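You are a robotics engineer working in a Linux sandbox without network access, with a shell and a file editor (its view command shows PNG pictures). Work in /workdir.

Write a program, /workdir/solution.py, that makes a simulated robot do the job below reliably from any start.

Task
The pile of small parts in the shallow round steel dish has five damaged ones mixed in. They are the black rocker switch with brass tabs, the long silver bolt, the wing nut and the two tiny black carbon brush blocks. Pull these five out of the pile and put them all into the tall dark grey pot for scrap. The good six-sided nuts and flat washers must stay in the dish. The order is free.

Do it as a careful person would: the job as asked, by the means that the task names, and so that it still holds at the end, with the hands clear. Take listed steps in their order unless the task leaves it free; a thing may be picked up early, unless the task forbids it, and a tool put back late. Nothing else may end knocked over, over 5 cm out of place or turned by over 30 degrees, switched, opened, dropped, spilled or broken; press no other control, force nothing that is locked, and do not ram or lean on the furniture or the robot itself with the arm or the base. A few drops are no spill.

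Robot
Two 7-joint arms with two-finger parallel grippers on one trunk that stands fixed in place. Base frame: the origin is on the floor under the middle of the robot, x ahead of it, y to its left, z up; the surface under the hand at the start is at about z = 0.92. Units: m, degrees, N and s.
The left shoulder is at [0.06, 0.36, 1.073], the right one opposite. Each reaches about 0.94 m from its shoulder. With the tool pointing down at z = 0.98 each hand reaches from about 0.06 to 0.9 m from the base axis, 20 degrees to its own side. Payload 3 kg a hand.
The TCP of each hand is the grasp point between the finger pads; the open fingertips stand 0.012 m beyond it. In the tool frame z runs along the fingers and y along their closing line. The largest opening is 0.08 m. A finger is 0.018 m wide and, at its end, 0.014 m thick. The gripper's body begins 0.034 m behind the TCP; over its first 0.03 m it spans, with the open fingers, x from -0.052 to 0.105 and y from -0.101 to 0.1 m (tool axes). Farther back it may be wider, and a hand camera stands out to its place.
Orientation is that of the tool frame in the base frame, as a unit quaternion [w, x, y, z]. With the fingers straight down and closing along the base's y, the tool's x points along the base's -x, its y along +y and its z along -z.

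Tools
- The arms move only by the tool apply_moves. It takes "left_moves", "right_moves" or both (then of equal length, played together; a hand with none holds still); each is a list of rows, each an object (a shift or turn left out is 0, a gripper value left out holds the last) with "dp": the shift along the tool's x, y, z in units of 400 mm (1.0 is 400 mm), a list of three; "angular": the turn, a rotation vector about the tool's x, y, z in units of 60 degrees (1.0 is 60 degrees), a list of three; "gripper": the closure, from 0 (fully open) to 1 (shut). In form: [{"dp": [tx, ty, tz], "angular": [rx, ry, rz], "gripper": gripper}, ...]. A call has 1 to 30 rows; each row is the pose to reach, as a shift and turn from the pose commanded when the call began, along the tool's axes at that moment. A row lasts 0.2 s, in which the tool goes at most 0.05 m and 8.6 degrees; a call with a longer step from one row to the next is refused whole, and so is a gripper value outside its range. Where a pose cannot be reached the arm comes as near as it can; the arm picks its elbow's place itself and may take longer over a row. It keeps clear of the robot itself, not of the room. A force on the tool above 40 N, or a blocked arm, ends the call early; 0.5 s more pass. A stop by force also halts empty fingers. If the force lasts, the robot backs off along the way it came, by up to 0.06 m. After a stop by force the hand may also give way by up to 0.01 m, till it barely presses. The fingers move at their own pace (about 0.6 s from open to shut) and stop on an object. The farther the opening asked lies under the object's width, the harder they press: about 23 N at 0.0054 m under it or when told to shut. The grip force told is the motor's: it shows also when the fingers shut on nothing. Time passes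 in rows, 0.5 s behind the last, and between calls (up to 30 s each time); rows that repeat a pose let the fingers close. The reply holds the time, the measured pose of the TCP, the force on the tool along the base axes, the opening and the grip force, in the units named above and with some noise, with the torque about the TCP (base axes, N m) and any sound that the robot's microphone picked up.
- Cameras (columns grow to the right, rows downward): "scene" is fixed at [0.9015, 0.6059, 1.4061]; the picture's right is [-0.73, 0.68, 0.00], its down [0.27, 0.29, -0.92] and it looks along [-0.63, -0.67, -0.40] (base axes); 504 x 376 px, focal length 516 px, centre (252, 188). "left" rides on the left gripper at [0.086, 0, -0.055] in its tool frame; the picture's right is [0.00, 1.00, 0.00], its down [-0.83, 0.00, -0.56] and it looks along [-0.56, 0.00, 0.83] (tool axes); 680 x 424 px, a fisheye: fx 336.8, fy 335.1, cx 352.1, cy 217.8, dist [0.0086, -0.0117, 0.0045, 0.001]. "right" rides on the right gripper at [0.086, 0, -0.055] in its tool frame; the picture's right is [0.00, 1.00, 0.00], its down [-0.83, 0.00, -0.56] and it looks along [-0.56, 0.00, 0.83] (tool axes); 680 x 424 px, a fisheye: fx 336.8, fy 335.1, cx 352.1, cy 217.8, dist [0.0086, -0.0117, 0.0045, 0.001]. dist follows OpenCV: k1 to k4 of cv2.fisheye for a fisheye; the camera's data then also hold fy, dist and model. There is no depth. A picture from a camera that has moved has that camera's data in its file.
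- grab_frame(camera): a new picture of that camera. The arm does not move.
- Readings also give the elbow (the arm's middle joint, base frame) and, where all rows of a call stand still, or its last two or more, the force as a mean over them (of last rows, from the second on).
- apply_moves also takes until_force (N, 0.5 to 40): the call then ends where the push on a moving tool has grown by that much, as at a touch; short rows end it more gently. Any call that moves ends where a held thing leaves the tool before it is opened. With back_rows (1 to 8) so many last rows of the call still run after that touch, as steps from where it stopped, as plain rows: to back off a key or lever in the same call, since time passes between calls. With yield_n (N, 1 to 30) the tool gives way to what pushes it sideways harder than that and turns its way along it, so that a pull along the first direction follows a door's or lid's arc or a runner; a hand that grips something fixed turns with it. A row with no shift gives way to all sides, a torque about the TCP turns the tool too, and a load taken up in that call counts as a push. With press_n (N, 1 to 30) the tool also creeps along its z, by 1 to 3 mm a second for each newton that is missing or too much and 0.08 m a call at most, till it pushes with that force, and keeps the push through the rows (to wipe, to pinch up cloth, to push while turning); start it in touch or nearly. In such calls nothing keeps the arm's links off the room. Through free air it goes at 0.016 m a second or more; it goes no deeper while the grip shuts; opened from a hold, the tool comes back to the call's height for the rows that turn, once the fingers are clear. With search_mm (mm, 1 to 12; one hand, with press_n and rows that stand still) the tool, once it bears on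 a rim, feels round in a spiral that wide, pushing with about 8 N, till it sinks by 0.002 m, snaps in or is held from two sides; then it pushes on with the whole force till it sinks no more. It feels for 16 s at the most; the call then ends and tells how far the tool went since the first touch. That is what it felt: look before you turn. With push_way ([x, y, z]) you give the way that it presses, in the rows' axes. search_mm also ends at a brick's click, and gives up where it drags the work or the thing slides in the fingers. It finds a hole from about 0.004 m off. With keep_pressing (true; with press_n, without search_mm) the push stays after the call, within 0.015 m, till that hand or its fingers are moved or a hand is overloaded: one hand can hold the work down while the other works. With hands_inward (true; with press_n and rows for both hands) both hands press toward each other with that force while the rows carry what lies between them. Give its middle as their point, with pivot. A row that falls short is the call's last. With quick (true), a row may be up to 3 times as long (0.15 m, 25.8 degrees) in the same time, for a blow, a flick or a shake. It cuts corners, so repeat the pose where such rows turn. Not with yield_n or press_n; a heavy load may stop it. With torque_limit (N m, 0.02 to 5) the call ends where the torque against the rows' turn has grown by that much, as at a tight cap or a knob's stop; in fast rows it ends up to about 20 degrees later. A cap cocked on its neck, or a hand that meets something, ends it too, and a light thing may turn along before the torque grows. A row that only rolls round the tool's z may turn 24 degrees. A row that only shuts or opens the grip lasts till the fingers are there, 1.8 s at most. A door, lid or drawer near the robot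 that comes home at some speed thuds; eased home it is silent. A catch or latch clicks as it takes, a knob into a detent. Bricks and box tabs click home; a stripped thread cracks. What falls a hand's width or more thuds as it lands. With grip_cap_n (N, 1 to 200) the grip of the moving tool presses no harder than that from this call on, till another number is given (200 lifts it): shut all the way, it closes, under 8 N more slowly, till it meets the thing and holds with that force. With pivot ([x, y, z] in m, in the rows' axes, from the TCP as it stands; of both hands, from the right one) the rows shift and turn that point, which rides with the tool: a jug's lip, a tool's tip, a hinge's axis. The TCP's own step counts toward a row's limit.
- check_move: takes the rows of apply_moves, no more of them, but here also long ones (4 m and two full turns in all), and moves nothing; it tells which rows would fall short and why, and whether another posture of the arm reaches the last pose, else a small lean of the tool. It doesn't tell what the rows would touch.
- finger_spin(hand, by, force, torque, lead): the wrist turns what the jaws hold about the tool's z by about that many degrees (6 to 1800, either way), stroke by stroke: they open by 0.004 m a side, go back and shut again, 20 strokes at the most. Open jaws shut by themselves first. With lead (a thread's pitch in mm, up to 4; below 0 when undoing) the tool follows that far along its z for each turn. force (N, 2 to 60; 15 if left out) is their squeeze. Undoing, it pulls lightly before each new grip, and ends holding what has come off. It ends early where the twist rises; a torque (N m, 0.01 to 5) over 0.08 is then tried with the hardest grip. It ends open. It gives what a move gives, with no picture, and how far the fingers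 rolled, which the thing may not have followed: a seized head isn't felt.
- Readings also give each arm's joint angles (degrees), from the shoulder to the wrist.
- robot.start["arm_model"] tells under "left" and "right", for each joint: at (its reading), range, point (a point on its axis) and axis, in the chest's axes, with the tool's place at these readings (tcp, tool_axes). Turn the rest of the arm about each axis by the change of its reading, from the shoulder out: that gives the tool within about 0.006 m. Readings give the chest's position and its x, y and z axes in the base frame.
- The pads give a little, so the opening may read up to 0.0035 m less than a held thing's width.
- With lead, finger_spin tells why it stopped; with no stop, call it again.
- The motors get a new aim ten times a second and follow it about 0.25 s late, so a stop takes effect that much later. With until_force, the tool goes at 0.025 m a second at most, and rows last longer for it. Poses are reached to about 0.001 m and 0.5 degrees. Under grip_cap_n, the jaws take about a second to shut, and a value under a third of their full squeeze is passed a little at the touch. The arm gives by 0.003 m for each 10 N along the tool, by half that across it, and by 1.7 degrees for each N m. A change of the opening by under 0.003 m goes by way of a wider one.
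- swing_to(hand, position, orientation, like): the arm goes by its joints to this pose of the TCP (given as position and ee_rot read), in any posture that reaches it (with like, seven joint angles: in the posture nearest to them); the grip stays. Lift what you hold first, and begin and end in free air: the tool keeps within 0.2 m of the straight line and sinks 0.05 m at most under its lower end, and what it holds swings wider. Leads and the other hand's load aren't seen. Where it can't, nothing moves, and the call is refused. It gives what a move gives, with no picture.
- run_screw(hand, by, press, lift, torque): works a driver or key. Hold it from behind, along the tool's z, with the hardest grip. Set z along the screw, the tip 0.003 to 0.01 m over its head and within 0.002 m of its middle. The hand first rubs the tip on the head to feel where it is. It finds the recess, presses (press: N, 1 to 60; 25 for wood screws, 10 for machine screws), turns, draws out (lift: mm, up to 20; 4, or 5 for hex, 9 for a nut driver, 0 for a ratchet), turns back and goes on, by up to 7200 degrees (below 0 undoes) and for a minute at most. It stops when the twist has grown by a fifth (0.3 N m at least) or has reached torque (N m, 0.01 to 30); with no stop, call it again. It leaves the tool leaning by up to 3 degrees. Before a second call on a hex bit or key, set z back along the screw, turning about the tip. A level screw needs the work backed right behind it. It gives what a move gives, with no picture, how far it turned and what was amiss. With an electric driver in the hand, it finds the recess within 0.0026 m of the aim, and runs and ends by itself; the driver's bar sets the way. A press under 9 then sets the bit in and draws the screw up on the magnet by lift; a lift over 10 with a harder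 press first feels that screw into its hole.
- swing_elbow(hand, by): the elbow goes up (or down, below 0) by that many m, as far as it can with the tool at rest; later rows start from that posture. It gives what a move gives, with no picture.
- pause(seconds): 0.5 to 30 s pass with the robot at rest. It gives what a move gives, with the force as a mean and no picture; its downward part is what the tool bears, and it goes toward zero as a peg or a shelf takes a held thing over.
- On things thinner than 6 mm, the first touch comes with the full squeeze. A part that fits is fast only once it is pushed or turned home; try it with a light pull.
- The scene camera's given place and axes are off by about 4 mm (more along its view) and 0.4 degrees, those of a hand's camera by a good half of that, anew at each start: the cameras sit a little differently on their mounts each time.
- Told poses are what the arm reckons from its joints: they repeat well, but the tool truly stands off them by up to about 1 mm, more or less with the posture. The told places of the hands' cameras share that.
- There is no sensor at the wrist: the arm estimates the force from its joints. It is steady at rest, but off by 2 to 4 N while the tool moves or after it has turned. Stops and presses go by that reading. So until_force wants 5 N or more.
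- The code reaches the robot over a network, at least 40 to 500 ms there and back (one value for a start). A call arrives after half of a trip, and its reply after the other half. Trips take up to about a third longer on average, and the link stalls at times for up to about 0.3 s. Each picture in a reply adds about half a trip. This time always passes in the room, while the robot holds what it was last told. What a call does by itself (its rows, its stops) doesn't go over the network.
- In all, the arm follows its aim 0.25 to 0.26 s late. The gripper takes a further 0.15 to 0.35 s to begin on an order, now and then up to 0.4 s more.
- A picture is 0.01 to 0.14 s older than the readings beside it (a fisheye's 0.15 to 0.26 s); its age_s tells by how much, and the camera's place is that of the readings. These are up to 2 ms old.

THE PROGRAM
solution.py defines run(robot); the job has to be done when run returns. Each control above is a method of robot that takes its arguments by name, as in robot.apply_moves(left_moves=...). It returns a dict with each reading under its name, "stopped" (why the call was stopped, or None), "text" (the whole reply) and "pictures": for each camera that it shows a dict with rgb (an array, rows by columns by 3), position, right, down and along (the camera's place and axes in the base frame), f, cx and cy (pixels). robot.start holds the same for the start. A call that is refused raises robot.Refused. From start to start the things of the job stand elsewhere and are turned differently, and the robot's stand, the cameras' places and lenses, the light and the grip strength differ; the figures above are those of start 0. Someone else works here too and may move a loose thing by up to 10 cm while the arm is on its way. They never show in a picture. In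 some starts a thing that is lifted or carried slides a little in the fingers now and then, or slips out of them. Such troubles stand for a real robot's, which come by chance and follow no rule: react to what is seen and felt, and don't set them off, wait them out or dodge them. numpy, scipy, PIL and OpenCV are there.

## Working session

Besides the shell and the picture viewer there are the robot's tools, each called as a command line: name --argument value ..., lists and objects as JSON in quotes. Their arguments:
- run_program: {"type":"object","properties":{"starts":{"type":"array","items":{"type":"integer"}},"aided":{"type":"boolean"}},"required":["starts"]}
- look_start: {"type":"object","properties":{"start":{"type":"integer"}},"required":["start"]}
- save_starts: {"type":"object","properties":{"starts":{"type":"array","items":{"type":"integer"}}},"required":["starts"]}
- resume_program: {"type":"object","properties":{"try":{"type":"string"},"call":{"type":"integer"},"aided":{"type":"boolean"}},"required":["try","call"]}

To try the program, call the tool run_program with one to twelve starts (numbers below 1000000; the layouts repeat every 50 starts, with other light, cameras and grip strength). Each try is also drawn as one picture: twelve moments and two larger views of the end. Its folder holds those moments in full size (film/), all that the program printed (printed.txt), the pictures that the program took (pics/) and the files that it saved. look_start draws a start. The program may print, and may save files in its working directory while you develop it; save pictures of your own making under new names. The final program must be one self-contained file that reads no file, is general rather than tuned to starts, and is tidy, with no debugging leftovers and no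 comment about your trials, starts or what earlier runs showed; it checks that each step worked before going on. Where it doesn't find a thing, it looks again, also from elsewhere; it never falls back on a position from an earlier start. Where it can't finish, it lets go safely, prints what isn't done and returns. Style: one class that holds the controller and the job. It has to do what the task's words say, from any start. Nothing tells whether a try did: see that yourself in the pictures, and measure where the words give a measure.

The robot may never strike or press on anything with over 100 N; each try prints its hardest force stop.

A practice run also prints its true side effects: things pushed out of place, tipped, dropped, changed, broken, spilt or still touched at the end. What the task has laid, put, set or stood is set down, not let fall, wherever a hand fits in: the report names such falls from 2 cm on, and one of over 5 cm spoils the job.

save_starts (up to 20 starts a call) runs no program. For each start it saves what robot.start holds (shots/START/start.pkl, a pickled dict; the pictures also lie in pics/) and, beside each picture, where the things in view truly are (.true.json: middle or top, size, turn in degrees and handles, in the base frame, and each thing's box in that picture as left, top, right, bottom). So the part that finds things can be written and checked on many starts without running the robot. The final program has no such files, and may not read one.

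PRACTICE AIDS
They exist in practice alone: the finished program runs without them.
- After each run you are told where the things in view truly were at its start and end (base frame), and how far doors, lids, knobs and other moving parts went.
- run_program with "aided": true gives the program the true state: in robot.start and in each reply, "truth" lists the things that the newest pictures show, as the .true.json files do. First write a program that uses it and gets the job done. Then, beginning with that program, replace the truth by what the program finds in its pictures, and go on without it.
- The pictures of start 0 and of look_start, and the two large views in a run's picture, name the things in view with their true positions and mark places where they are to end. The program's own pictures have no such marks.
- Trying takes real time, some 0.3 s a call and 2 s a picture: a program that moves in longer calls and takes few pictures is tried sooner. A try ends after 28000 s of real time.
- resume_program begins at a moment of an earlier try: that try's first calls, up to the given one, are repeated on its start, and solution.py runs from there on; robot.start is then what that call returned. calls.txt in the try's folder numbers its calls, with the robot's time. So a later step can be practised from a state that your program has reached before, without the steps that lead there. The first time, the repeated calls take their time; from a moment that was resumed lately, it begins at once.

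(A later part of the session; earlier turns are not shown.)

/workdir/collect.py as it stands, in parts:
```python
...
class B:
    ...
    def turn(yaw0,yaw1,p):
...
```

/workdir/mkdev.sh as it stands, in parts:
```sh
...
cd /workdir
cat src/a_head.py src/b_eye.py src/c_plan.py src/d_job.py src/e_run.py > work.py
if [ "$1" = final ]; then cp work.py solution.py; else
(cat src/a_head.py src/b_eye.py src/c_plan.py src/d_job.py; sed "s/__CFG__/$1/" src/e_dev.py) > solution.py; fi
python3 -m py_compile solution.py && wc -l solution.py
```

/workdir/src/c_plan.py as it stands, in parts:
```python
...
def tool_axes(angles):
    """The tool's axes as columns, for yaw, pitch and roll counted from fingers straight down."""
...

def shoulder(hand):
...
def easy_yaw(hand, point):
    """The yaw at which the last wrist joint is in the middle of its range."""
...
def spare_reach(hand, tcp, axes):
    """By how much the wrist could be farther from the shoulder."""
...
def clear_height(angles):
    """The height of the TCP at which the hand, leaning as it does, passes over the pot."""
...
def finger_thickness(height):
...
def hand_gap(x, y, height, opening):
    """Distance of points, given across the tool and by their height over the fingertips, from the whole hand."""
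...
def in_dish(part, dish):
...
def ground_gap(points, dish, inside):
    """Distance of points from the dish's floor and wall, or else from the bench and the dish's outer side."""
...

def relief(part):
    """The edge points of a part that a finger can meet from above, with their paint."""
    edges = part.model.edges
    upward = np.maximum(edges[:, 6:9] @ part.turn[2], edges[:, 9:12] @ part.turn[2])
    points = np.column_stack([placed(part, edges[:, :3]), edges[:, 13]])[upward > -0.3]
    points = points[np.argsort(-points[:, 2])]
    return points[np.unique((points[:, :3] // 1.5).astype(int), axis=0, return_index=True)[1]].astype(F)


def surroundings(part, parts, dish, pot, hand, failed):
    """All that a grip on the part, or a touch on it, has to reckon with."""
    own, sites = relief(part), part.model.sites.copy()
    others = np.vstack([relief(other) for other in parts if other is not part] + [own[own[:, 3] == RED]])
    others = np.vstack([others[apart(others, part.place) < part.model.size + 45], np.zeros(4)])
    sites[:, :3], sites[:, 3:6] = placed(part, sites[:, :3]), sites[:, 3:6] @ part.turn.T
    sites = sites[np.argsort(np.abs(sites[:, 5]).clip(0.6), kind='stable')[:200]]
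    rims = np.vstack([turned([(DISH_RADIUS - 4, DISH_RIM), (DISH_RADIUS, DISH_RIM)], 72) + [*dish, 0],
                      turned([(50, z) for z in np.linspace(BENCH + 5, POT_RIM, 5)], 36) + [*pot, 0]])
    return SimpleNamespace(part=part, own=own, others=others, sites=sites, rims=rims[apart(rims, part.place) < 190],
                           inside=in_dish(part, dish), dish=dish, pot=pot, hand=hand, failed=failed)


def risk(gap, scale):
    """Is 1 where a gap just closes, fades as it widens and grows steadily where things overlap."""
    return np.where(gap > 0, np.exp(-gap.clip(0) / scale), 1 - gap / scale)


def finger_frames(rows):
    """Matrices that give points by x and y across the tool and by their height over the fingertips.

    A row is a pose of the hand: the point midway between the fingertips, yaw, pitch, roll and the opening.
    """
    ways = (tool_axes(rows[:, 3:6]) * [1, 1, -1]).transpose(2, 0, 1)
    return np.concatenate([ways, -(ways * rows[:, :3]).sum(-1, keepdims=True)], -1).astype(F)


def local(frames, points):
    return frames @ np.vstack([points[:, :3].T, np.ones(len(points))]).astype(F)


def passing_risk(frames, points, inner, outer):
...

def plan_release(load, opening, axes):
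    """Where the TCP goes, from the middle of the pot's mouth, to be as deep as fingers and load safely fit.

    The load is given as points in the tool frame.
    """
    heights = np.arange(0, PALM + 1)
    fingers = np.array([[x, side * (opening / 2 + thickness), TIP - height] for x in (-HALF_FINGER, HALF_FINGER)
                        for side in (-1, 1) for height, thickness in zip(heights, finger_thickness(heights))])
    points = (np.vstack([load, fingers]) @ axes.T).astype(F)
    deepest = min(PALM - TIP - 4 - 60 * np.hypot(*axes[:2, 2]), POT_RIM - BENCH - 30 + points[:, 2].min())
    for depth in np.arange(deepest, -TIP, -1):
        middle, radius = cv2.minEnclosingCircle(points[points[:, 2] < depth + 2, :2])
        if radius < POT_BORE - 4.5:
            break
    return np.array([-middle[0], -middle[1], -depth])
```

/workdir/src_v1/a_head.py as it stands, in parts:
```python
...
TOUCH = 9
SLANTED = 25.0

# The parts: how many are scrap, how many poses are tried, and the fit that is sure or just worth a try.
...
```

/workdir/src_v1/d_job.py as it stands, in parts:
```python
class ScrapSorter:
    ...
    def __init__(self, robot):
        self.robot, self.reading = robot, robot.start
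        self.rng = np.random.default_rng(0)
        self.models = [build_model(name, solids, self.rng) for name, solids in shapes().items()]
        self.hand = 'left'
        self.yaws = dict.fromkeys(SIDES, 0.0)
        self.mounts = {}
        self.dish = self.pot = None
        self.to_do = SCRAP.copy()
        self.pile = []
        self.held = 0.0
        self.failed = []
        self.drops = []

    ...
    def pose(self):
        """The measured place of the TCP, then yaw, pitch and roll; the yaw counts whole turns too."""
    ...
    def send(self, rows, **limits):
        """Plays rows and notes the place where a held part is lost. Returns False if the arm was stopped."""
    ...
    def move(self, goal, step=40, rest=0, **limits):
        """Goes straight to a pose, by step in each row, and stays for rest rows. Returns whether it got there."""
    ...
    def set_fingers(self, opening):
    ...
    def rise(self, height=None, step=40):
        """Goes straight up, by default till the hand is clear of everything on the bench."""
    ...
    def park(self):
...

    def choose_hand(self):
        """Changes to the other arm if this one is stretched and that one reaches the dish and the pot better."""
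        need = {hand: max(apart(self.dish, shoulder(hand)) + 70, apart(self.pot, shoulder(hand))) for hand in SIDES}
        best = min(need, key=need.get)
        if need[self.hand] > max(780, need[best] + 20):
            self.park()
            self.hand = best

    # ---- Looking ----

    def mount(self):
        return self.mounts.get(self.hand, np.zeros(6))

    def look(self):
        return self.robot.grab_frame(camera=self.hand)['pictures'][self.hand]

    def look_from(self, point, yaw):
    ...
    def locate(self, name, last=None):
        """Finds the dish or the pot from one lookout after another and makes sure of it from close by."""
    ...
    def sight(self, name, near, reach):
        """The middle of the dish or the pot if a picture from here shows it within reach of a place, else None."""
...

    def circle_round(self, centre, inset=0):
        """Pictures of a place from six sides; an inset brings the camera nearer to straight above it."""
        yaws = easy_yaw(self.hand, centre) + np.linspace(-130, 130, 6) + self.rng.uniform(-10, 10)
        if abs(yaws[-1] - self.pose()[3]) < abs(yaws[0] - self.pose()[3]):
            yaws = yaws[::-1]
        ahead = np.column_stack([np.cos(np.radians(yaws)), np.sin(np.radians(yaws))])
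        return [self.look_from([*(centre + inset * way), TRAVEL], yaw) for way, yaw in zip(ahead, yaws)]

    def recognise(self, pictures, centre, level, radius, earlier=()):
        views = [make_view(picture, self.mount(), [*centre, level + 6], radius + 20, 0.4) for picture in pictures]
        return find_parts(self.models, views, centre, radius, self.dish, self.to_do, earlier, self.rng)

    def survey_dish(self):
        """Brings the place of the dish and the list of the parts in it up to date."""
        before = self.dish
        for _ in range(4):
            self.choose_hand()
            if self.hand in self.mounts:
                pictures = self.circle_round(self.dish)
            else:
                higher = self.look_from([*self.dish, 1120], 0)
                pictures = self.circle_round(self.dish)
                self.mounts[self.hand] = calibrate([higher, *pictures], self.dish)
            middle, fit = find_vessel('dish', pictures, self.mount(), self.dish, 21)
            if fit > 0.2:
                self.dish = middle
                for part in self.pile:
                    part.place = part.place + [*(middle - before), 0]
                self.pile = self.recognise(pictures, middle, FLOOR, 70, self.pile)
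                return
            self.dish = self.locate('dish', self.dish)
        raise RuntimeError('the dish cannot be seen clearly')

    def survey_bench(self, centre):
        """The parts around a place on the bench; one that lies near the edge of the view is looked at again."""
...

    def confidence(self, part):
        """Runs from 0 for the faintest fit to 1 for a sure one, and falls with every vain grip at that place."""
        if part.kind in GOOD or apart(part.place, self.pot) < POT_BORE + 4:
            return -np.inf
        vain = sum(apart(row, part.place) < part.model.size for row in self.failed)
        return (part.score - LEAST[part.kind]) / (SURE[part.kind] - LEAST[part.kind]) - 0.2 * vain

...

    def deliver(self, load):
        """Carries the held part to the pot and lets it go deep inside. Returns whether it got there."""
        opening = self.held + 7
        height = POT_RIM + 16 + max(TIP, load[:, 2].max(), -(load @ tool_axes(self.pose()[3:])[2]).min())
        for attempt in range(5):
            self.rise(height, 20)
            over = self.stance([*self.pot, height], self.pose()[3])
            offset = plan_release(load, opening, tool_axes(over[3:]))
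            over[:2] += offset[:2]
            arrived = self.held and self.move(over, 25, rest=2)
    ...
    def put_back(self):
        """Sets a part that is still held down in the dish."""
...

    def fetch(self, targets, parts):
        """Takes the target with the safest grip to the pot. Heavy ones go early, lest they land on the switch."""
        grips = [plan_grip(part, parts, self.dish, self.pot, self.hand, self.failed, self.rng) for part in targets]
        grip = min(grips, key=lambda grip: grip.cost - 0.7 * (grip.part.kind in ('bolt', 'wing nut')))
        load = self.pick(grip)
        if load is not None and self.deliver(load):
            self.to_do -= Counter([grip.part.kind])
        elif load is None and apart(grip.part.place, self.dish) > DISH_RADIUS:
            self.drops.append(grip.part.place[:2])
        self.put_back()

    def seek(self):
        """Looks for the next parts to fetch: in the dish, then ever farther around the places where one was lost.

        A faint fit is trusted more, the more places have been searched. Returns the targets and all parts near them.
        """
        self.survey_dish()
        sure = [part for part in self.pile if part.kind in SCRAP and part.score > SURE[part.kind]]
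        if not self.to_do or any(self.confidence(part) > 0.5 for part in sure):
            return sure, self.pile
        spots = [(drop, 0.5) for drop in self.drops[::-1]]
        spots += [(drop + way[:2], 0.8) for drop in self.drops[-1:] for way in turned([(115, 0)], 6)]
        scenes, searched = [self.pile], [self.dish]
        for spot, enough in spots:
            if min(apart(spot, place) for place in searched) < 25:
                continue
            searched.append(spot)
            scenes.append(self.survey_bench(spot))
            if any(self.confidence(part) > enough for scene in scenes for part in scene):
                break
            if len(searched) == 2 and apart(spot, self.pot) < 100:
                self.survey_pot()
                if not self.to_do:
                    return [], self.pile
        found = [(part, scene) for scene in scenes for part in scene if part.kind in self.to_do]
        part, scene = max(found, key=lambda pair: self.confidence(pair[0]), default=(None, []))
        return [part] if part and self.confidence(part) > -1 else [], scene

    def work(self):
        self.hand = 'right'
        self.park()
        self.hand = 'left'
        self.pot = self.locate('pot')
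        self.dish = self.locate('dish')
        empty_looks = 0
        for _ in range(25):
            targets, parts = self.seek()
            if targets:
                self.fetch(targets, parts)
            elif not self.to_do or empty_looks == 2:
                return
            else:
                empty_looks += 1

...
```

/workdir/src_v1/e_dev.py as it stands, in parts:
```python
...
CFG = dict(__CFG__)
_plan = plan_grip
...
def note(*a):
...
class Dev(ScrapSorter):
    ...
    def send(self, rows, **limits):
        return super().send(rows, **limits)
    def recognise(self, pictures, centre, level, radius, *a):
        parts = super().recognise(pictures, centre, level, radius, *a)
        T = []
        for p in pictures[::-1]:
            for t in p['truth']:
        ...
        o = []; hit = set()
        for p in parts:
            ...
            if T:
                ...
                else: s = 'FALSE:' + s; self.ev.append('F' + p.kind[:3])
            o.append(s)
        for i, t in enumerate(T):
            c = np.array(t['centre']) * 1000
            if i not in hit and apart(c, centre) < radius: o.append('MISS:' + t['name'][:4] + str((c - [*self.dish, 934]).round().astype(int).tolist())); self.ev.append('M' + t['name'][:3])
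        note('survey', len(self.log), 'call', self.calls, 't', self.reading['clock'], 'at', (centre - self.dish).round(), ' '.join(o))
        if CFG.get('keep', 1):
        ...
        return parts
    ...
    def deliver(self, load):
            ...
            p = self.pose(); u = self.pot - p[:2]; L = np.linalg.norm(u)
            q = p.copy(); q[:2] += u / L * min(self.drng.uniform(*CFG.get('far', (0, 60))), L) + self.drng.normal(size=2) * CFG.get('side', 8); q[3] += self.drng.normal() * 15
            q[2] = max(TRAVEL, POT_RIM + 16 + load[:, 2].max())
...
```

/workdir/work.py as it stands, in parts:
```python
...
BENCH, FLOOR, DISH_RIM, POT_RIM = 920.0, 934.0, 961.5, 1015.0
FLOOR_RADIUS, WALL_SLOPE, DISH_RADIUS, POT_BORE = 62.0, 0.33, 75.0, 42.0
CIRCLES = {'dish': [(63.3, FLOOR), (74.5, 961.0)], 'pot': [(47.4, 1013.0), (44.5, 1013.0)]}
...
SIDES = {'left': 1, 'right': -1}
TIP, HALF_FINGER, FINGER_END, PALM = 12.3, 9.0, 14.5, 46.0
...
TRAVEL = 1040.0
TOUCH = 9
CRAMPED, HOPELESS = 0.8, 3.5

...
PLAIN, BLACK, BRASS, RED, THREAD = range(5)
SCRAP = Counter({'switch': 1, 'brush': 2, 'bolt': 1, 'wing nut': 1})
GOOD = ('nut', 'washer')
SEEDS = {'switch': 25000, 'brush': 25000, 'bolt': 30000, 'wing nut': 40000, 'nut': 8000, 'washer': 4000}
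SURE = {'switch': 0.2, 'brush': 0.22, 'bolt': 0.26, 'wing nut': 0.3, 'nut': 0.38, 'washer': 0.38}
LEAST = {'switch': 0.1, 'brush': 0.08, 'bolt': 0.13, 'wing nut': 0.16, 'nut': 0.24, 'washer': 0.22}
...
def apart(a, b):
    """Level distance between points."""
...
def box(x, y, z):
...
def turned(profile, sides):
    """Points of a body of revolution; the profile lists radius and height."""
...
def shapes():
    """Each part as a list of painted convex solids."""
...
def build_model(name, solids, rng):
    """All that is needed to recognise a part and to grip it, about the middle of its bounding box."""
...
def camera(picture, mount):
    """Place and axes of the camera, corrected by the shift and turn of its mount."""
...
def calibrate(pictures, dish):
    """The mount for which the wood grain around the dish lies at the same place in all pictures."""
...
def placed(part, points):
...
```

```bash
cd /workdir; python3 - <<'E'
s=open('src/c_plan.py').read()
a=s.index('def relief'); b=s.index('def plan_release')
s=s[:a]+'''def relief(part):
    """The edge points of a part that a finger can meet from above: place, normal of the flatter face, paint."""
    edges = part.model.edges
    one, two = edges[:, 6:9] @ part.turn.T, edges[:, 9:12] @ part.turn.T
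    points = np.column_stack([placed(part, edges[:, :3]), np.where(one[:, 2:] > two[:, 2:], one, two), edges[:, 13]])
    points = points[points[:, 5] > -0.3]
    points = points[np.argsort(-points[:, 2])]
    return points[np.unique((points[:, :3] // 1.5).astype(int), axis=0, return_index=True)[1]].astype(F)


def surroundings(part, bench):
    """All that a grip on the part, or a touch on it, has to reckon with."""
    own, sites = relief(part), part.model.sites.copy()
    others = np.vstack([relief(other) for other in bench.others] + [own[own[:, 6] == RED]])
    others = np.vstack([others[apart(others, part.place) < part.model.size + 35], np.zeros(7)])
    sites[:, :3], sites[:, 3:6] = placed(part, sites[:, :3]), sites[:, 3:6] @ part.turn.T
    sites = sites[np.argsort(np.abs(sites[:, 5]).clip(0.6), kind='stable')[:200]]
    rims = turned([(DISH_RADIUS - 2, DISH_RIM)], 90) + [*bench.dish, 0]
    wall = turned([(POT_RADIUS + 2, z) for z in np.linspace(BENCH + 5, POT_RIM, 5)], 40) + [*bench.pot, 0]
    rims = np.vstack([rims, wall[apart(wall, part.place) < 170]])
    return SimpleNamespace(part=part, own=own, others=others, sites=sites, rims=rims, inside=in_dish(part, bench.dish),
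                           dish=bench.dish, hand=bench.hand, tried=bench.tried)


def risk(gap, scale):
    """Is 1 where a gap just closes, fades as it widens and grows steadily where things overlap."""
    return np.where(gap > 0, np.exp(-gap.clip(0) / scale), 1 - gap / scale)


def hand_poses(rows):
    """Unpacks rows that hold the point midway between the fingertips, yaw, pitch, roll, the opening, and the slant
    of the way down along the closing line, by which a finger can follow the wall of the dish."""
    axes = tool_axes(rows[:, 3:6])
    ways = (axes * [1, 1, -1]).transpose(2, 0, 1)
    frames = np.concatenate([ways, -(ways * rows[:, :3]).sum(-1, keepdims=True)], -1).astype(F)
    return SimpleNamespace(tips=rows[:, :3], angles=rows[:, 3:6], axes=axes, frames=frames,
                           half=rows[:, 6:7].astype(F) / 2, slant=rows[:, 7:].astype(F))


def local(poses, points):
    """The points by their x and y across the tool and by their height over the fingertips, for each pose."""
    return poses.frames @ np.vstack([points[:, :3].T, np.ones(len(points))]).astype(F)


def landing_risk(x, beside, height):
    """The risk that a finger comes down on any of some points, which lie that far beside its way."""
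    return risk(np.maximum(np.maximum(np.abs(x) - HALF_FINGER, beside), 1.5 - 2 * height).min(1) - 0.4, 0.9)


def rate_poses(poses, scene, shut):
    """The risk that the arm falls short, or that the hand meets anything but the part as it goes down and shuts."""
    tips, axes, half, slant = poses.tips, poses.axes, poses.half, poses.slant
    x, y, height = local(poses, scene.others)
    drift = slant * height.clip(0, SLANTED) / 2
    across = np.abs(y - drift)
    terms = {'others': landing_risk(x, np.maximum(across - half - finger_thickness(height), shut - across) - np.abs(drift), height)}

    # A finger may just graze the dish; the rest of the hand keeps off the rims and the bench.
    corners = box([-HALF_FINGER, HALF_FINGER], [-1, 1], [0]) * np.hstack([half * 0 + 1, half + FINGER_END, half])[:, None]
    corners = tips[:, None] + corners @ axes.transpose(0, 2, 1)
    at_rim = corners + (axes[:, None, :, 1] * slant[:, None] - axes[:, None, :, 2]) * (DISH_RIM - corners[..., 2:]).clip(0, SLANTED)
    gaps = [ground_gap(corners, scene.dish, scene.inside) + 0.9, ground_gap(at_rim, scene.dish, scene.inside)]
    terms['ground'] = risk(np.hstack(gaps).min(1), 0.5)
    body = np.vstack([box([-20, 20], [-103, 103], [-PALM]), box([-55, 112], [-19, 19], [-PALM - 8])])
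    x, y, height = local(poses, scene.rims)
    gaps = [hand_gap(x, y - slant * height.clip(0, SLANTED) / 2, height, 2 * half).min(1) - 1,
            (body @ axes[:, 2].T).min(0) + tips[:, 2] - BENCH - 22]
    terms['rims'] = risk(np.min(gaps, 0), 0.9)

    # Upright poses within easy reach come first, and none that has been tried already.
    yaw = poses.angles[:, 0]
    twist = np.abs((yaw - easy_yaw(scene.hand, scene.part.place) + 180) % 360 - 180)
    terms['lean'] = 0.12 * ((poses.angles[:, 1:] / 25) ** 2).sum(1) + 0.1 * np.abs(slant[:, 0])
    terms['arm'] = 0.0002 * twist + risk(145 - twist, 3) + risk(spare_reach(scene.hand, tips - TIP * axes[..., 2], axes), 4)
    terms['tried'] = sum(0.6 * np.exp(-((tips - old[:3]) ** 2).sum(1) / 16 - 6 * np.sin(np.radians(yaw - old[3])) ** 2)
                         for old in scene.tried) + 0 * yaw
    return terms


def rate_grips(rows, scene):
    """The risk of each grip, with the least and the greatest width that the fingers may meet."""
    poses = hand_poses(rows)
    half, closing = poses.half, poses.frames[1, :, :3]

    # The pads have to cover two opposite faces and meet them squarely.
    x, y, height = local(poses, scene.sites)
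    covered = np.minimum(HALF_FINGER - np.abs(x), np.minimum(height, 22 - height))
    hold = 1.3 * risk(covered, 1.3) + 5 * (1 - np.abs(closing @ scene.sites[:, 3:6].T)) + scene.sites[:, 7]
    width = scene.sites[hold.argmin(1), 6]
    terms = {'hold': hold.min(1)}

    # The fingers have to pass the part itself; they may glance off steep faces.
    x, y, height = local(poses, scene.own)
    passing = y - poses.slant * height.clip(0, SLANTED)
    glancing = 6 * (closing @ scene.own[:, 3:6].T * np.sign(passing) - 0.5).clip(0)
    terms['entry'] = landing_risk(x, np.maximum(half - np.abs(passing) + glancing, np.abs(passing) - half - FINGER_END), height)

    # The part should lie midway between them, and go into the pot together with them.
    between = (np.abs(x) < HALF_FINGER + 1.2) & (height > -1.2)
    low, high = np.where(between, y, 50).min(1), np.where(between, y, -50).max(1)
    span = np.maximum(high - low, width)
    terms['fit'] = risk(rows[:, 6] - span - 1.2, 0.7) + 0.09 * (span - width) + 0.002 * (rows[:, 6] - width)
    terms['push'] = 0.025 * (np.maximum(high, -low) - half[:, 0]).clip(0) + 0.004 * np.abs(high + low)
    terms['bulk'] = risk(72 - np.maximum(y.max(1), half[:, 0] + 18) - np.maximum(-y.min(1), half[:, 0] + 18), 3)
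    terms.update(rate_poses(poses, scene, width[:, None] / 2))
    scene.terms = terms
    return sum(terms.values()), width, span


def rate_drags(rows, scene, way):
    """The risk of each pose for setting a fingertip on top of the part and drawing it along the way."""
    poses = hand_poses(rows)
    x, y, height = local(poses, scene.own)
    covered = np.minimum(HALF_FINGER - np.abs(x), FINGER_END / 2 - np.abs(np.abs(y) - poses.half - FINGER_END / 2))
    contact = 0.6 * risk(covered, 2) + 0.5 * np.abs(height) + 0.015 * apart(scene.own, scene.part.place)
    terms = {'contact': contact.min(1) + 0.5 * np.where(covered > -1, height, 0).max(1).clip(0) + 0.003 * rows[:, 6]}
    terms.update(rate_poses(poses, scene, poses.half))
    ends = rate_poses(hand_poses(rows + np.pad(way, (0, 5))), scene, poses.half)
    terms['end'] = ends['ground'] + ends['rims'] + ends['arm']
    scene.terms = terms
    return sum(terms.values())


def least_risky(rate, rows, rng):
    """Improves the best of these rows, spread over all yaws, by random steps and returns the winner."""
    cost = rate(rows)
    for keep, tries, steps in ((72, 8, [1.5] * 10), (24, 16, [1] * 10), (6, 48, [0.7, 0.7, 0.5, 0.4, 0.3, 0.2, 0.2])):
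        order = np.argsort(cost)
        sector = rows[order, 3] % 360 // 30
        crowding = np.log(np.tril(sector[:, None] == sector).sum(1))
        rows = rows[order[np.argsort(cost[order] + 0.02 * keep * crowding)[:keep]]]
        for step in steps:
            kick = rng.normal(size=(keep, tries, 9)) * step * (rng.random((keep, tries, 9)) < 0.4)
            kick[:, 0] = 0
            shift, pads = kick[..., :3] * [1.5, 1, 1], kick[..., 3:5]
            shift[..., 1] += pads.mean(-1)
            shift = shift @ tool_axes(rows[:, 3:6]).transpose(0, 2, 1)
            trials = rows[:, None] + np.dstack([shift, kick[..., 5:8] * 4, np.diff(pads), kick[..., 8] * 0.1])
            trials[..., 4:] = trials[..., 4:].clip([-40, -35, 0, -0.4], [40, 35, 80, 0.4])
            costs = rate(trials.reshape(-1, 8)).reshape(keep, tries)
            rows, cost = trials[np.arange(keep), costs.argmin(1)], costs.min(1)
    return rows[cost.argmin()]


def plan_grip(part, bench, rng, count=3000):
    """The grip of least risk on a part."""
    scene = surroundings(part, bench)
    seeds = scene.sites[rng.integers(len(scene.sites), size=count)]
    x, y, z = (seeds[:, 3:6] * rng.choice([-1, 1], (count, 1))).T
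    angles = np.column_stack([np.degrees(np.arctan2(-x, y)) + rng.normal(0, 5, count),
                              rng.normal(0, 15, count) * rng.integers(2, size=count),
                              np.degrees(np.arcsin(z.clip(-0.6, 0.6))) * rng.uniform(0.4, 1, count)])
    tips = seeds[:, :3] + np.einsum('nij,nj->ni', tool_axes(angles), rng.uniform([-8, -3, 1.5], [8, 3, 8], (count, 3)))
    rows = np.column_stack([tips, angles, seeds[:, 6] + rng.uniform(3, 9, count), rng.choice([-0.3, 0, 0, 0.3], count)])
    row = least_risky(lambda rows: rate_grips(rows, scene)[0], rows, rng)
    (cost,), (width,), (span,) = rate_grips(row[None], scene)
    return SimpleNamespace(part=part, row=row, cost=cost, way=None, width=width, span=span, terms=scene.terms)


def plan_drag(part, bench, rng, count=3000):
    """How a fingertip can draw a cramped part to the place nearby where it gives the best grip."""
    scene = surroundings(part, bench)
    ways = turned([(9 if scene.inside else 45, 0)], 12)
    moved = [SimpleNamespace(**{**vars(part), 'place': part.place + way}) for way in ways]
    costs = [plan_grip(there, bench, rng).cost + 0.002 * apart(there.place, bench.dish) for there in moved]
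    way = ways[np.argmin(costs)]
    tops = scene.own[scene.own[:, 2] > np.median(scene.own[:, 2])]
    angles = np.column_stack([rng.uniform(-180, 180, count), rng.normal(0, [10, 4], (count, 2))])
    opening = rng.uniform(-80, 160, count).clip(0, 80)
    offsets = rng.uniform([-8, 0, 0], [8, FINGER_END, 0], (count, 3)) + np.outer(opening, [0, 0.5, 0])
    offsets[:, 1] *= rng.choice([-1, 1], count)
    tips = tops[rng.integers(len(tops), size=count), :3] + np.einsum('nij,nj->ni', tool_axes(angles), offsets)
    row = least_risky(lambda rows: rate_drags(rows, scene, way), np.column_stack([tips, angles, opening, 0 * opening]), rng)
    cost = CRAMPED + rate_drags(row[None], scene, way)[0]
    return SimpleNamespace(part=part, row=row, cost=cost, way=way, terms=scene.terms, costs=np.array(costs))


'''+s[b:]
open('src/c_plan.py','w').write(s)
s=open('src/a_head.py').read()
s=s.replace("CRAMPED, HOPELESS = 0.8, 3.5","SLANTED = 25.0\nCRAMPED, HOPELESS = 0.9, 3.5")
s=s.replace("DISH_RADIUS, POT_BORE = 62.0, 0.33, 75.0, 42.0","DISH_RADIUS, POT_BORE, POT_RADIUS = 62.0, 0.33, 75.0, 42.0, 48.0")
open('src/a_head.py','w').write(s)
E
cat src/a_head.py src/b_eye.py src/c_plan.py > work.py
cat > t6.py <<'E'
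import pickle, glob, time, sys
from work import *
np.set_printoptions(suppress=True,precision=1,linewidth=200); cv2.setNumThreads(1)
rng=np.random.default_rng(0)
M=[build_model(k,s,rng) for k,s in shapes().items()]
def show(g,dish):
    return '%-8s %.2f at %s ang %s op %.1f sl %.2f %s| %s'%(g.part.kind,g.cost,(g.row[:3]-[*dish,934]).round(1),((g.row[3:6]+180)%360-180).round(),g.row[6],g.row[7],'' if g.way is None else 'WAY %s %s'%(g.way[:2].round(),g.costs),' '.join('%s %.2f'%(k,v[0]) for k,v in g.terms.items() if v[0]>.045))
def load(e): return [SimpleNamespace(kind=M[i].kind,model=M[i],turn=t,place=p,score=s) for i,t,p,s in e['parts']]
def B(p,P,e,hand=None): return SimpleNamespace(others=[q for q in P if q is not p],dish=e['dish'],pot=e['pot'],hand=hand or e['hand'],tried=[])
if __name__=='__main__':
  for f,k in (('018_start1',0),('018_start4',0),('018_start27',0),('018_start9',0)):
    e=pickle.load(open(f'runs/{f}/log.pkl','rb'))[k]; P=load(e); print(f)
    for p in P:
        if p.kind in SCRAP:
            t=time.time(); b=B(p,P,e); g=plan_grip(p,b,rng); print(show(g,e['dish']),'%.1fs'%(time.time()-t))
            if g.cost>CRAMPED: t=time.time(); print('   ',show(plan_drag(p,b,rng),e['dish']),'%.1fs'%(time.time()-t))
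  L=pickle.load(open('runs/018_start7/log.pkl','rb'))
  for k in (9,):
    e=L[k];P=load(e)
    for p in P:
        if p.kind in SCRAP:
          for hand in SIDES:
            b=B(p,P,e,hand); g=plan_grip(p,b,rng); print(hand,'gap',apart(p.place,e['pot'])-48,show(g,e['pot']))
            print('   ',show(plan_drag(p,b,rng),e['pot']))
E
export OMP_NUM_THREADS=1 OPENBLAS_NUM_THREADS=1; python3 t6.py
```

```text
018_start1
switch   0.49 at [-18.6 -37.8  12.3] ang [-90.  17.   0.] op 23.2 sl 0.07 | hold 0.26 entry 0.07 lean 0.07 0.9s
brush    0.20 at [-28.   29.3   6.5] ang [-90. -14.   0.] op 13.7 sl 0.04 | hold 0.06 0.4s
wing nut 0.67 at [-45.7   9.6  11.3] ang [-88.   4. -11.] op 8.7 sl -0.23 | hold 0.31 entry 0.13 fit 0.08 ground 0.08 lean 0.05 0.5s
bolt     1.42 at [ 32.8 -22.4   5.6] ang [25. -6.  2.] op 13.5 sl -0.30 | hold 0.89 entry 0.09 fit 0.08 bulk 0.24 0.6s
    bolt     0.95 at [40.3 -0.2 11.6] ang [-61.  -6.   2.] op 0.3 sl -0.00 WAY [-9.  0.] [2.6 2.  1.5 1.5 0.4 0.2 0.2 0.2 0.5 2.2 3.1 2.6]|  6.7s
brush    1.03 at [-28.6 -22.9  13.9] ang [-179.   24.    1.] op 17.1 sl -0.00 | hold 0.48 fit 0.36 others 0.05 lean 0.11 0.4s
    brush    1.01 at [-29.  -24.5  15. ] ang [-96.   1.   7.] op 0.0 sl -0.00 WAY [ 8. -5.] [0.9 1.3 1.4 1.1 1.  1.1 1.2 1.1 1.1 1.2 0.9 0.9]| contact 0.09 4.8s
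018_start4
switch   0.48 at [-18.2 -37.9  12.1] ang [-90.  14.   0.] op 23.2 sl 0.02 | hold 0.27 entry 0.07 0.7s
brush    0.29 at [-28.2  34.4   8.7] ang [-90.  19.  -1.] op 12.8 sl -0.01 | hold 0.09 lean 0.07 0.4s
wing nut 0.72 at [-45.8   8.6  11.1] ang [-80.   4. -12.] op 7.9 sl -0.40 | hold 0.36 entry 0.12 fit 0.08 ground 0.07 lean 0.07 0.5s
bolt     1.46 at [ 32.5 -21.    5.5] ang [-156.    6.   -2.] op 16.1 sl 0.29 | hold 0.85 entry 0.08 fit 0.10 bulk 0.30 0.7s
    bolt     0.95 at [41.2 -1.3 12.2] ang [-46.  -2.  -4.] op 0.0 sl -0.00 WAY [-8.  4.] [3.1 2.  1.5 1.5 0.5 0.3 0.3 0.3 0.7 2.7 2.7 2.6]|  8.0s
brush    1.03 at [-28.6 -23.1  14. ] ang [  1. -25.  -0.] op 17.5 sl -0.03 | hold 0.49 fit 0.36 lean 0.12 0.5s
    brush    1.02 at [-27.1 -24.4  15.1] ang [-91.   1.   7.] op 1.6 sl 0.00 WAY [ 8. -5.] [0.9 1.3 1.4 1.1 1.  1.1 1.2 1.2 1.1 1.2 0.9 0.9]| contact 0.10 5.9s
018_start27
switch   0.49 at [-18.2 -37.7  12.3] ang [-90.  15.  -0.] op 23.6 sl 0.00 | hold 0.30 entry 0.06 0.7s
brush    0.22 at [-28.1  32.2   6.3] ang [-90.  11.  -0.] op 12.5 sl 0.00 | hold 0.05 others 0.05 0.4s
wing nut 0.73 at [-45.9   9.4  11. ] ang [-86.   7. -12.] op 8.7 sl -0.29 | hold 0.34 entry 0.13 fit 0.08 ground 0.09 lean 0.07 0.5s
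bolt     1.69 at [44.  -0.1  7.1] ang [-92.   4.   9.] op 13.7 sl 0.40 | hold 0.56 entry 0.52 fit 0.11 push 0.09 others 0.08 ground 0.27 lean 0.06 0.6s
    bolt     0.94 at [40.7  5.4 11.2] ang [-100.   -4.    5.] op 0.0 sl 0.00 WAY [-9.  0.] [2.8 2.  1.5 1.5 0.4 0.2 0.2 0.2 0.5 2.2 2.8 2.7]|  7.6s
brush    0.99 at [-28.8 -22.6  13.7] ang [-176.   30.    2.] op 16.1 sl 0.03 | hold 0.42 fit 0.33 lean 0.17 0.4s
    brush    1.03 at [-28.5 -22.7  15.2] ang [-113.    4.    8.] op 0.0 sl -0.00 WAY [ 8. -5.] [0.9 1.4 1.4 1.  1.  1.1 1.1 1.1 1.1 1.1 0.9 0.9]| contact 0.10 6.0s
018_start9
switch   0.48 at [-18.4 -37.7  12.3] ang [-90.  14.  -0.] op 23.6 sl 0.04 | hold 0.29 entry 0.06 0.7s
wing nut 0.73 at [-46.    9.4  11.1] ang [-86.   6. -11.] op 8.2 sl -0.20 | hold 0.33 entry 0.14 fit 0.08 ground 0.10 lean 0.05 0.5s
brush    0.26 at [-26.8  34.4   7. ] ang [-90.  16.  -1.] op 13.2 sl -0.29 | hold 0.05 lean 0.08 0.4s
bolt     1.43 at [ 33.2 -23.2   5.8] ang [-155.    5.   -3.] op 11.7 sl 0.29 | hold 0.92 entry 0.10 fit 0.09 bulk 0.22 0.7s
    bolt     0.94 at [40.   2.9 11.7] ang [-89.  -4.   2.] op 0.3 sl -0.00 WAY [-9.  0.] [1.3 2.  1.5 1.5 0.4 0.2 0.2 0.2 0.5 2.3 2.6 2.7]|  6.7s
brush    1.03 at [-28.6 -22.8  14.1] ang [  2. -25.  -1.] op 17.5 sl -0.00 | hold 0.49 fit 0.36 lean 0.12 0.3s
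    brush    1.04 at [-26.8 -23.7  14.5] ang [-106.    1.    3.] op 0.0 sl 0.00 WAY [ 8. -5.] [0.9 1.4 1.3 1.1 1.  1.1 1.1 1.1 1.1 1.2 1.  0.9]| contact 0.09 others 0.05 4.1s
left gap 15.899378290660735 wing nut 3.29 at [ 19.4 -69.5  -4.2] ang [ 67. -17.  14.] op 19.2 sl -0.40 | hold 2.12 entry 0.07 fit 0.37 rims 0.40 lean 0.13 arm 0.15
    wing nut 1.31 at [ -0.1 -90.1  -1.4] ang [-40.  21.   5.] op 50.6 sl -0.39 WAY [ -0. -45.] [ 1.7  2.7 12.6 23.9 23.9 11.4  2.1  1.3  1.1  1.1  1.2  1.3]| contact 0.27 lean 0.13
right gap 15.899378290660735 wing nut 3.17 at [ 20.2 -69.5  -4.1] ang [ 68. -17.  14.] op 23.0 sl -0.40 | hold 2.22 fit 0.38 rims 0.33 lean 0.13
    wing nut 1.32 at [-10.8 -89.   -3.8] ang [127. -16.  -7.] op 63.2 sl 0.05 WAY [ -0. -45.] [ 1.6  5.1 17.  24.7 22.8 11.9  2.1  1.   0.9  0.8  0.9  1.1]| contact 0.32 lean 0.06
```

```bash
cd /workdir; python3 - <<'E'
s=open('src/c_plan.py').read()
s=s.replace("cost = CRAMPED + rate_drags(row[None], scene, way)[0]","cost = 0.5 + min(costs) + rate_drags(row[None], scene, way)[0]")
s=s.replace("bench.dish) for there in moved]","bench.dish) for there in moved]").replace("0.002 * apart(there.place","0.001 * apart(there.place")
open('src/c_plan.py','w').write(s)

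s=open('src/d_job.py').read()
s=s.replace("        self.failed = []\n","        self.tried = []\n")
a=s.index('    def choose_hand'); b=s.index('    # ---- Looking')
s=s[:a]+'''    def choose_hand(self, place):
        """Changes to the other arm if this one is stretched and that one reaches the place and the pot better."""
        need = {hand: max(apart(place, shoulder(hand)) + 70, apart(self.pot, shoulder(hand))) for hand in SIDES}
        best = min(need, key=need.get)
        if need[self.hand] > max(780, need[best] + 20):
            self.park()
            self.hand = best

'''+s[b:]
a=s.index('    def circle_round'); b=s.index('    def recognise')
s=s[:a]+'''    def circle_round(self, centre, inset=0):
        """Pictures of a place from six sides; an inset brings the camera nearer to straight above it.

        The first such round of a hand, with one more picture from higher up, also calibrates its camera.
        """
        self.choose_hand(centre)
        higher = [] if self.hand in self.mounts else [self.look_from([*centre, 1120], 0)]
        yaws = easy_yaw(self.hand, centre) + np.linspace(-130, 130, 6) + self.rng.uniform(-10, 10)
        if abs(yaws[-1] - self.pose()[3]) < abs(yaws[0] - self.pose()[3]):
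            yaws = yaws[::-1]
        ahead = np.column_stack([np.cos(np.radians(yaws)), np.sin(np.radians(yaws))])
        pictures = [self.look_from([*(centre + inset * way), TRAVEL], yaw) for way, yaw in zip(ahead, yaws)]
        if higher:
            self.mounts[self.hand] = calibrate(higher + pictures, centre)
        return pictures

'''+s[b:]
s=s.replace('''            self.choose_hand()
            if self.hand in self.mounts:
                pictures = self.circle_round(self.dish)
            else:
                higher = self.look_from([*self.dish, 1120], 0)
                pictures = self.circle_round(self.dish)
                self.mounts[self.hand] = calibrate([higher, *pictures], self.dish)
''','''            pictures = self.circle_round(self.dish)
''')
a=s.index('    def confidence'); b=s.index('    def deliver')
s=s[:a]+'''    def attempts(self, part):
        return sum(apart(row, part.place) < part.model.size for row in self.tried)

    def confidence(self, part):
        """Runs from 0 for the faintest fit to 1 for a sure one, and falls with every vain attempt at that place."""
        if part.kind in GOOD or apart(part.place, self.pot) < POT_RADIUS:
            return -np.inf
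        return (part.score - LEAST[part.kind]) / (SURE[part.kind] - LEAST[part.kind]) - 0.2 * self.attempts(part)

    # ---- Handling ----

    def short_of(self, plan, distance):
        """The pose of the TCP on the way down, at a distance from the planned one."""
        tips, angles, slant = plan.row[:3], plan.row[3:6].copy(), plan.row[7]
        angles[0] += 360 * round((easy_yaw(self.hand, tips) - angles[0]) / 360)
        axes = tool_axes(angles)
        return np.r_[tips - (TIP + distance) * axes[:, 2] + min(distance, SLANTED) * slant * axes[:, 1], angles]

    def reach_down(self, plan):
        """Lowers the fingers to the planned pose unless they meet something. Returns whether they got there."""
        hover = self.short_of(plan, 55)
        overhead = np.r_[hover[:2], clear_height(hover[3:]), hover[3:]]
        self.rise(overhead[2])
        self.set_fingers(plan.row[6])
        if self.move(overhead) and self.move(hover, 10, rest=2, until_force=2 * TOUCH):
            if in_dish(plan.part, self.dish) and self.sight('dish', self.dish, 5) is None:
                return False
            if self.move(self.short_of(plan, SLANTED), 5, until_force=TOUCH):
                self.move(self.short_of(plan, 0), 2.5, until_force=TOUCH)
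        return np.linalg.norm((self.short_of(plan, 0) - self.pose())[:3]) < 3

    def back_out(self, plan):
        """Leaves a vain attempt; if the hand was stopped high up, the pot may have come into the way."""
        self.tried.append(plan.row)
        clear = self.short_of(plan, SLANTED)
        if self.pose()[2] < clear[2] - 5:
            self.move(clear, 8)
        else:
            self.pot = self.locate('pot', self.pot)

    def drag(self, plan):
        """Draws a part into the open under a fingertip."""
        if not self.reach_down(plan):
            return self.back_out(plan)
        self.tried.append(plan.row)
        self.move(self.pose(), rest=3, press_n=PRESS)
        self.move(self.pose() + np.pad(plan.way, (0, 3)), 2.5, rest=1, press_n=PRESS)
        self.rise(self.pose()[2] + 20, 5)

    def pick(self, grip):
        """Takes a part up. Returns its corners in the tool frame, or None if the hand comes up empty."""
        if self.reach_down(grip):
            goal = self.short_of(grip, 0)
            self.set_fingers(0)
            if max(1, grip.width - 4) < self.opening() < grip.span + 1.3:
                self.held = self.opening()
                if self.rise(goal[2] + 25, 5) and self.rise(step=20) and self.held:
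                    return (placed(grip.part, grip.part.model.feet) - goal[:3]) @ tool_axes(goal[3:])
                if self.held:
                    self.move(goal, 3, until_force=TOUCH)
                    self.held = 0.0
            self.set_fingers(grip.row[6])
        return self.back_out(grip)

'''+s[b:]
a=s.index('    def fetch'); b=s.index('    def seek')
s=s[:a]+'''    def choose_plan(self, targets, parts):
        """The safest grip on a target, or else a drag that frees one. Heavy parts go early, lest they hit the switch."""
        def bench(part):
            return SimpleNamespace(others=[other for other in parts if other is not part], dish=self.dish, pot=self.pot,
                                   hand=self.hand, tried=self.tried)

        def rank(grip):
            return min(grip.cost, CRAMPED) + 0.1 * self.attempts(grip.part) - 0.7 * (grip.part.kind in HEAVY)

        for plan in sorted((plan_grip(part, bench(part), self.rng) for part in targets), key=rank):
            if plan.cost > CRAMPED:
                plan = min(plan, plan_drag(plan.part, bench(plan.part), self.rng), key=lambda plan: plan.cost)
            if plan.cost < HOPELESS:
                return plan
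            self.tried.append(np.r_[plan.part.place, 0])
        return None

    def carry_out(self, plan):
        """Drags a part, or takes it to the pot. One that stays on the bench is noted, to be looked for there."""
        load = self.pick(plan) if plan.way is None else self.drag(plan)
        if load is not None and self.deliver(load):
            self.to_do -= Counter([plan.part.kind])
        elif load is None and not in_dish(plan.part, self.dish):
            self.drops.append(plan.part.place[:2] + (0 if plan.way is None else plan.way[:2] / 2))
        self.put_back()

'''+s[b:]
s=s.replace('''        spots += [(drop + way[:2], 0.8) for drop in self.drops[-1:] for way in turned([(115, 0)], 6)]
''','''        spots += [([self.dish, *self.drops][-1] + way[:2], 0.8) for way in turned([(115, 0)], 6)]
''')
s=s.replace('''            if targets:
                self.fetch(targets, parts)
''','''            plan = self.choose_plan(targets, parts)
            if plan:
                self.carry_out(plan)
''')
open('src/d_job.py','w').write(s)
s=open('src/a_head.py').read()
s=s.replace("TOUCH = 9","TOUCH, PRESS = 9, 5").replace("GOOD = ('nut', 'washer')","GOOD, HEAVY = ('nut', 'washer'), ('bolt', 'wing nut')")
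open('src/a_head.py','w').write(s)

s=open('src/e_dev.py').read()
a=s.index('def plan_grip'); b=s.index('_fv = ')
s=s[:a]+'''QUIET = []
def show(g, dish):
    note('   plan %-8s %.2f at %s ang %s op %.1f sl %.2f %s | %s' % (g.part.kind, g.cost, (g.row[:3] - [*dish, 934]).round(1), ((g.row[3:6] + 180) % 360 - 180).round(), g.row[6], g.row[7],
         'w %.1f/%.1f' % (g.width, g.span) if g.way is None else 'WAY %s %s' % (g.way[:2].round(), g.costs), ' '.join('%s %.2f' % (k, v[0]) for k, v in g.terms.items() if v[0] > .045)))
    return g
def plan_grip(part, bench, *a):
    g = _plan(part, bench, *a)
    return g if QUIET else show(g, bench.dish)
_drag = plan_drag
def plan_drag(part, bench, *a):
    QUIET.append(1); g = _drag(part, bench, *a); QUIET.pop()
    return show(g, bench.dish)
'''+s[b:]
s=s.replace('''    def deliver(self, load):
''','''    def drag(self, plan):
        super().drag(plan); note('  drag', plan.part.kind, 'call', self.calls); self.ev.append('drag' + plan.part.kind[:3])
    def deliver(self, load):
''',1)
s=s.replace('''        return super().send(rows, **limits)
''','''        ok = super().send(rows, **limits)
        if 'press_n' in limits: note('   press', (self.pose()[:3] + TIP * tool_axes(self.pose()[3:])[:, 2] - [*self.dish, 934]).round(1), 'F', self.reading[self.hand + '_ft_force'], self.reading['clock'])
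        return ok
''')
s=s.replace('''            q = p.copy(); q[:2] += u / L * min(self.drng.uniform(*CFG.get('far', (0, 60))), L) + self.drng.normal(size=2) * CFG.get('side', 8)''','''            far = self.drng.uniform(*CFG.get('far', (0, 60)))
            if self.drng.random() < CFG.get('pot', 0): far = L - self.drng.uniform(*CFG.get('before', (35, 80)))
            q = p.copy(); q[:2] += u / L * min(far, L) + self.drng.normal(size=2) * CFG.get('side', 8)''')
s=s.replace("    def recognise(self","    def choose_plan(self, *a):\n        if self.reading['clock'] > CFG.get('limit', 1100): raise RuntimeError('dev time limit')\n        return super().choose_plan(*a)\n    def survey_bench(self, *a):\n        if self.reading['clock'] > CFG.get('limit', 1100): raise RuntimeError('dev time limit')\n        return super().survey_bench(*a)\n    def recognise(self",1)
s=s.replace("o.append(s)\n","o.append(s)\n",1).replace("note('survey', len(self.log)","note('survey', self.hand[0], 'pot', (self.pot - self.dish).round(), len(self.log)")
open('src/e_dev.py','w').write(s)
E
./mkdev.sh "drops=1, p=.35, pot=1, before=(40,75), limit=900"; python3 -m pyflakes work.py 2>&1 | head; sed -n '/def seek/,$p' src/d_job.py
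```

```text
1276 solution.py
python3.13: No module named pyflakes
    def seek(self):
        """Looks for the next parts to fetch: in the dish, then ever farther around the places where one was lost.

        A faint fit is trusted more, the more places have been searched. Returns the targets and all parts near them.
        """
        self.survey_dish()
        sure = [part for part in self.pile if part.kind in SCRAP and part.score > SURE[part.kind]]
        if not self.to_do or any(self.confidence(part) > 0.5 for part in sure):
            return sure, self.pile
        spots = [(drop, 0.5) for drop in self.drops[::-1]]
        spots += [([self.dish, *self.drops][-1] + way[:2], 0.8) for way in turned([(115, 0)], 6)]
        scenes, searched = [self.pile], [self.dish]
        for spot, enough in spots:
            if min(apart(spot, place) for place in searched) < 25:
                continue
            searched.append(spot)
            scenes.append(self.survey_bench(spot))
            if any(self.confidence(part) > enough for scene in scenes for part in scene):
                break
            if len(searched) == 2 and apart(spot, self.pot) < 100:
                self.survey_pot()
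                if not self.to_do:
                    return [], self.pile
        found = [(part, scene) for scene in scenes for part in scene if part.kind in self.to_do]
        part, scene = max(found, key=lambda pair: self.confidence(pair[0]), default=(None, []))
        return [part] if part and self.confidence(part) > -1 else [], scene

    def work(self):
        self.hand = 'right'
        self.park()
        self.hand = 'left'
        self.pot = self.locate('pot')
        self.dish = self.locate('dish')
        empty_looks = 0
        for _ in range(25):
            targets, parts = self.seek()
            plan = self.choose_plan(targets, parts)
            if plan:
                self.carry_out(plan)
            elif not self.to_do or empty_looks == 2:
                return
            else:
                empty_looks += 1

    def run(self):
        try:
            self.work()
        except (RuntimeError, self.robot.Refused) as trouble:
            print('Giving up:', trouble)
        self.put_back()
        self.park()
        if self.to_do:
            print('Not done; not seen to reach the pot:', ', '.join(self.to_do.elements()))
        else:
            print('Done: the five damaged parts are in the pot.')
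```

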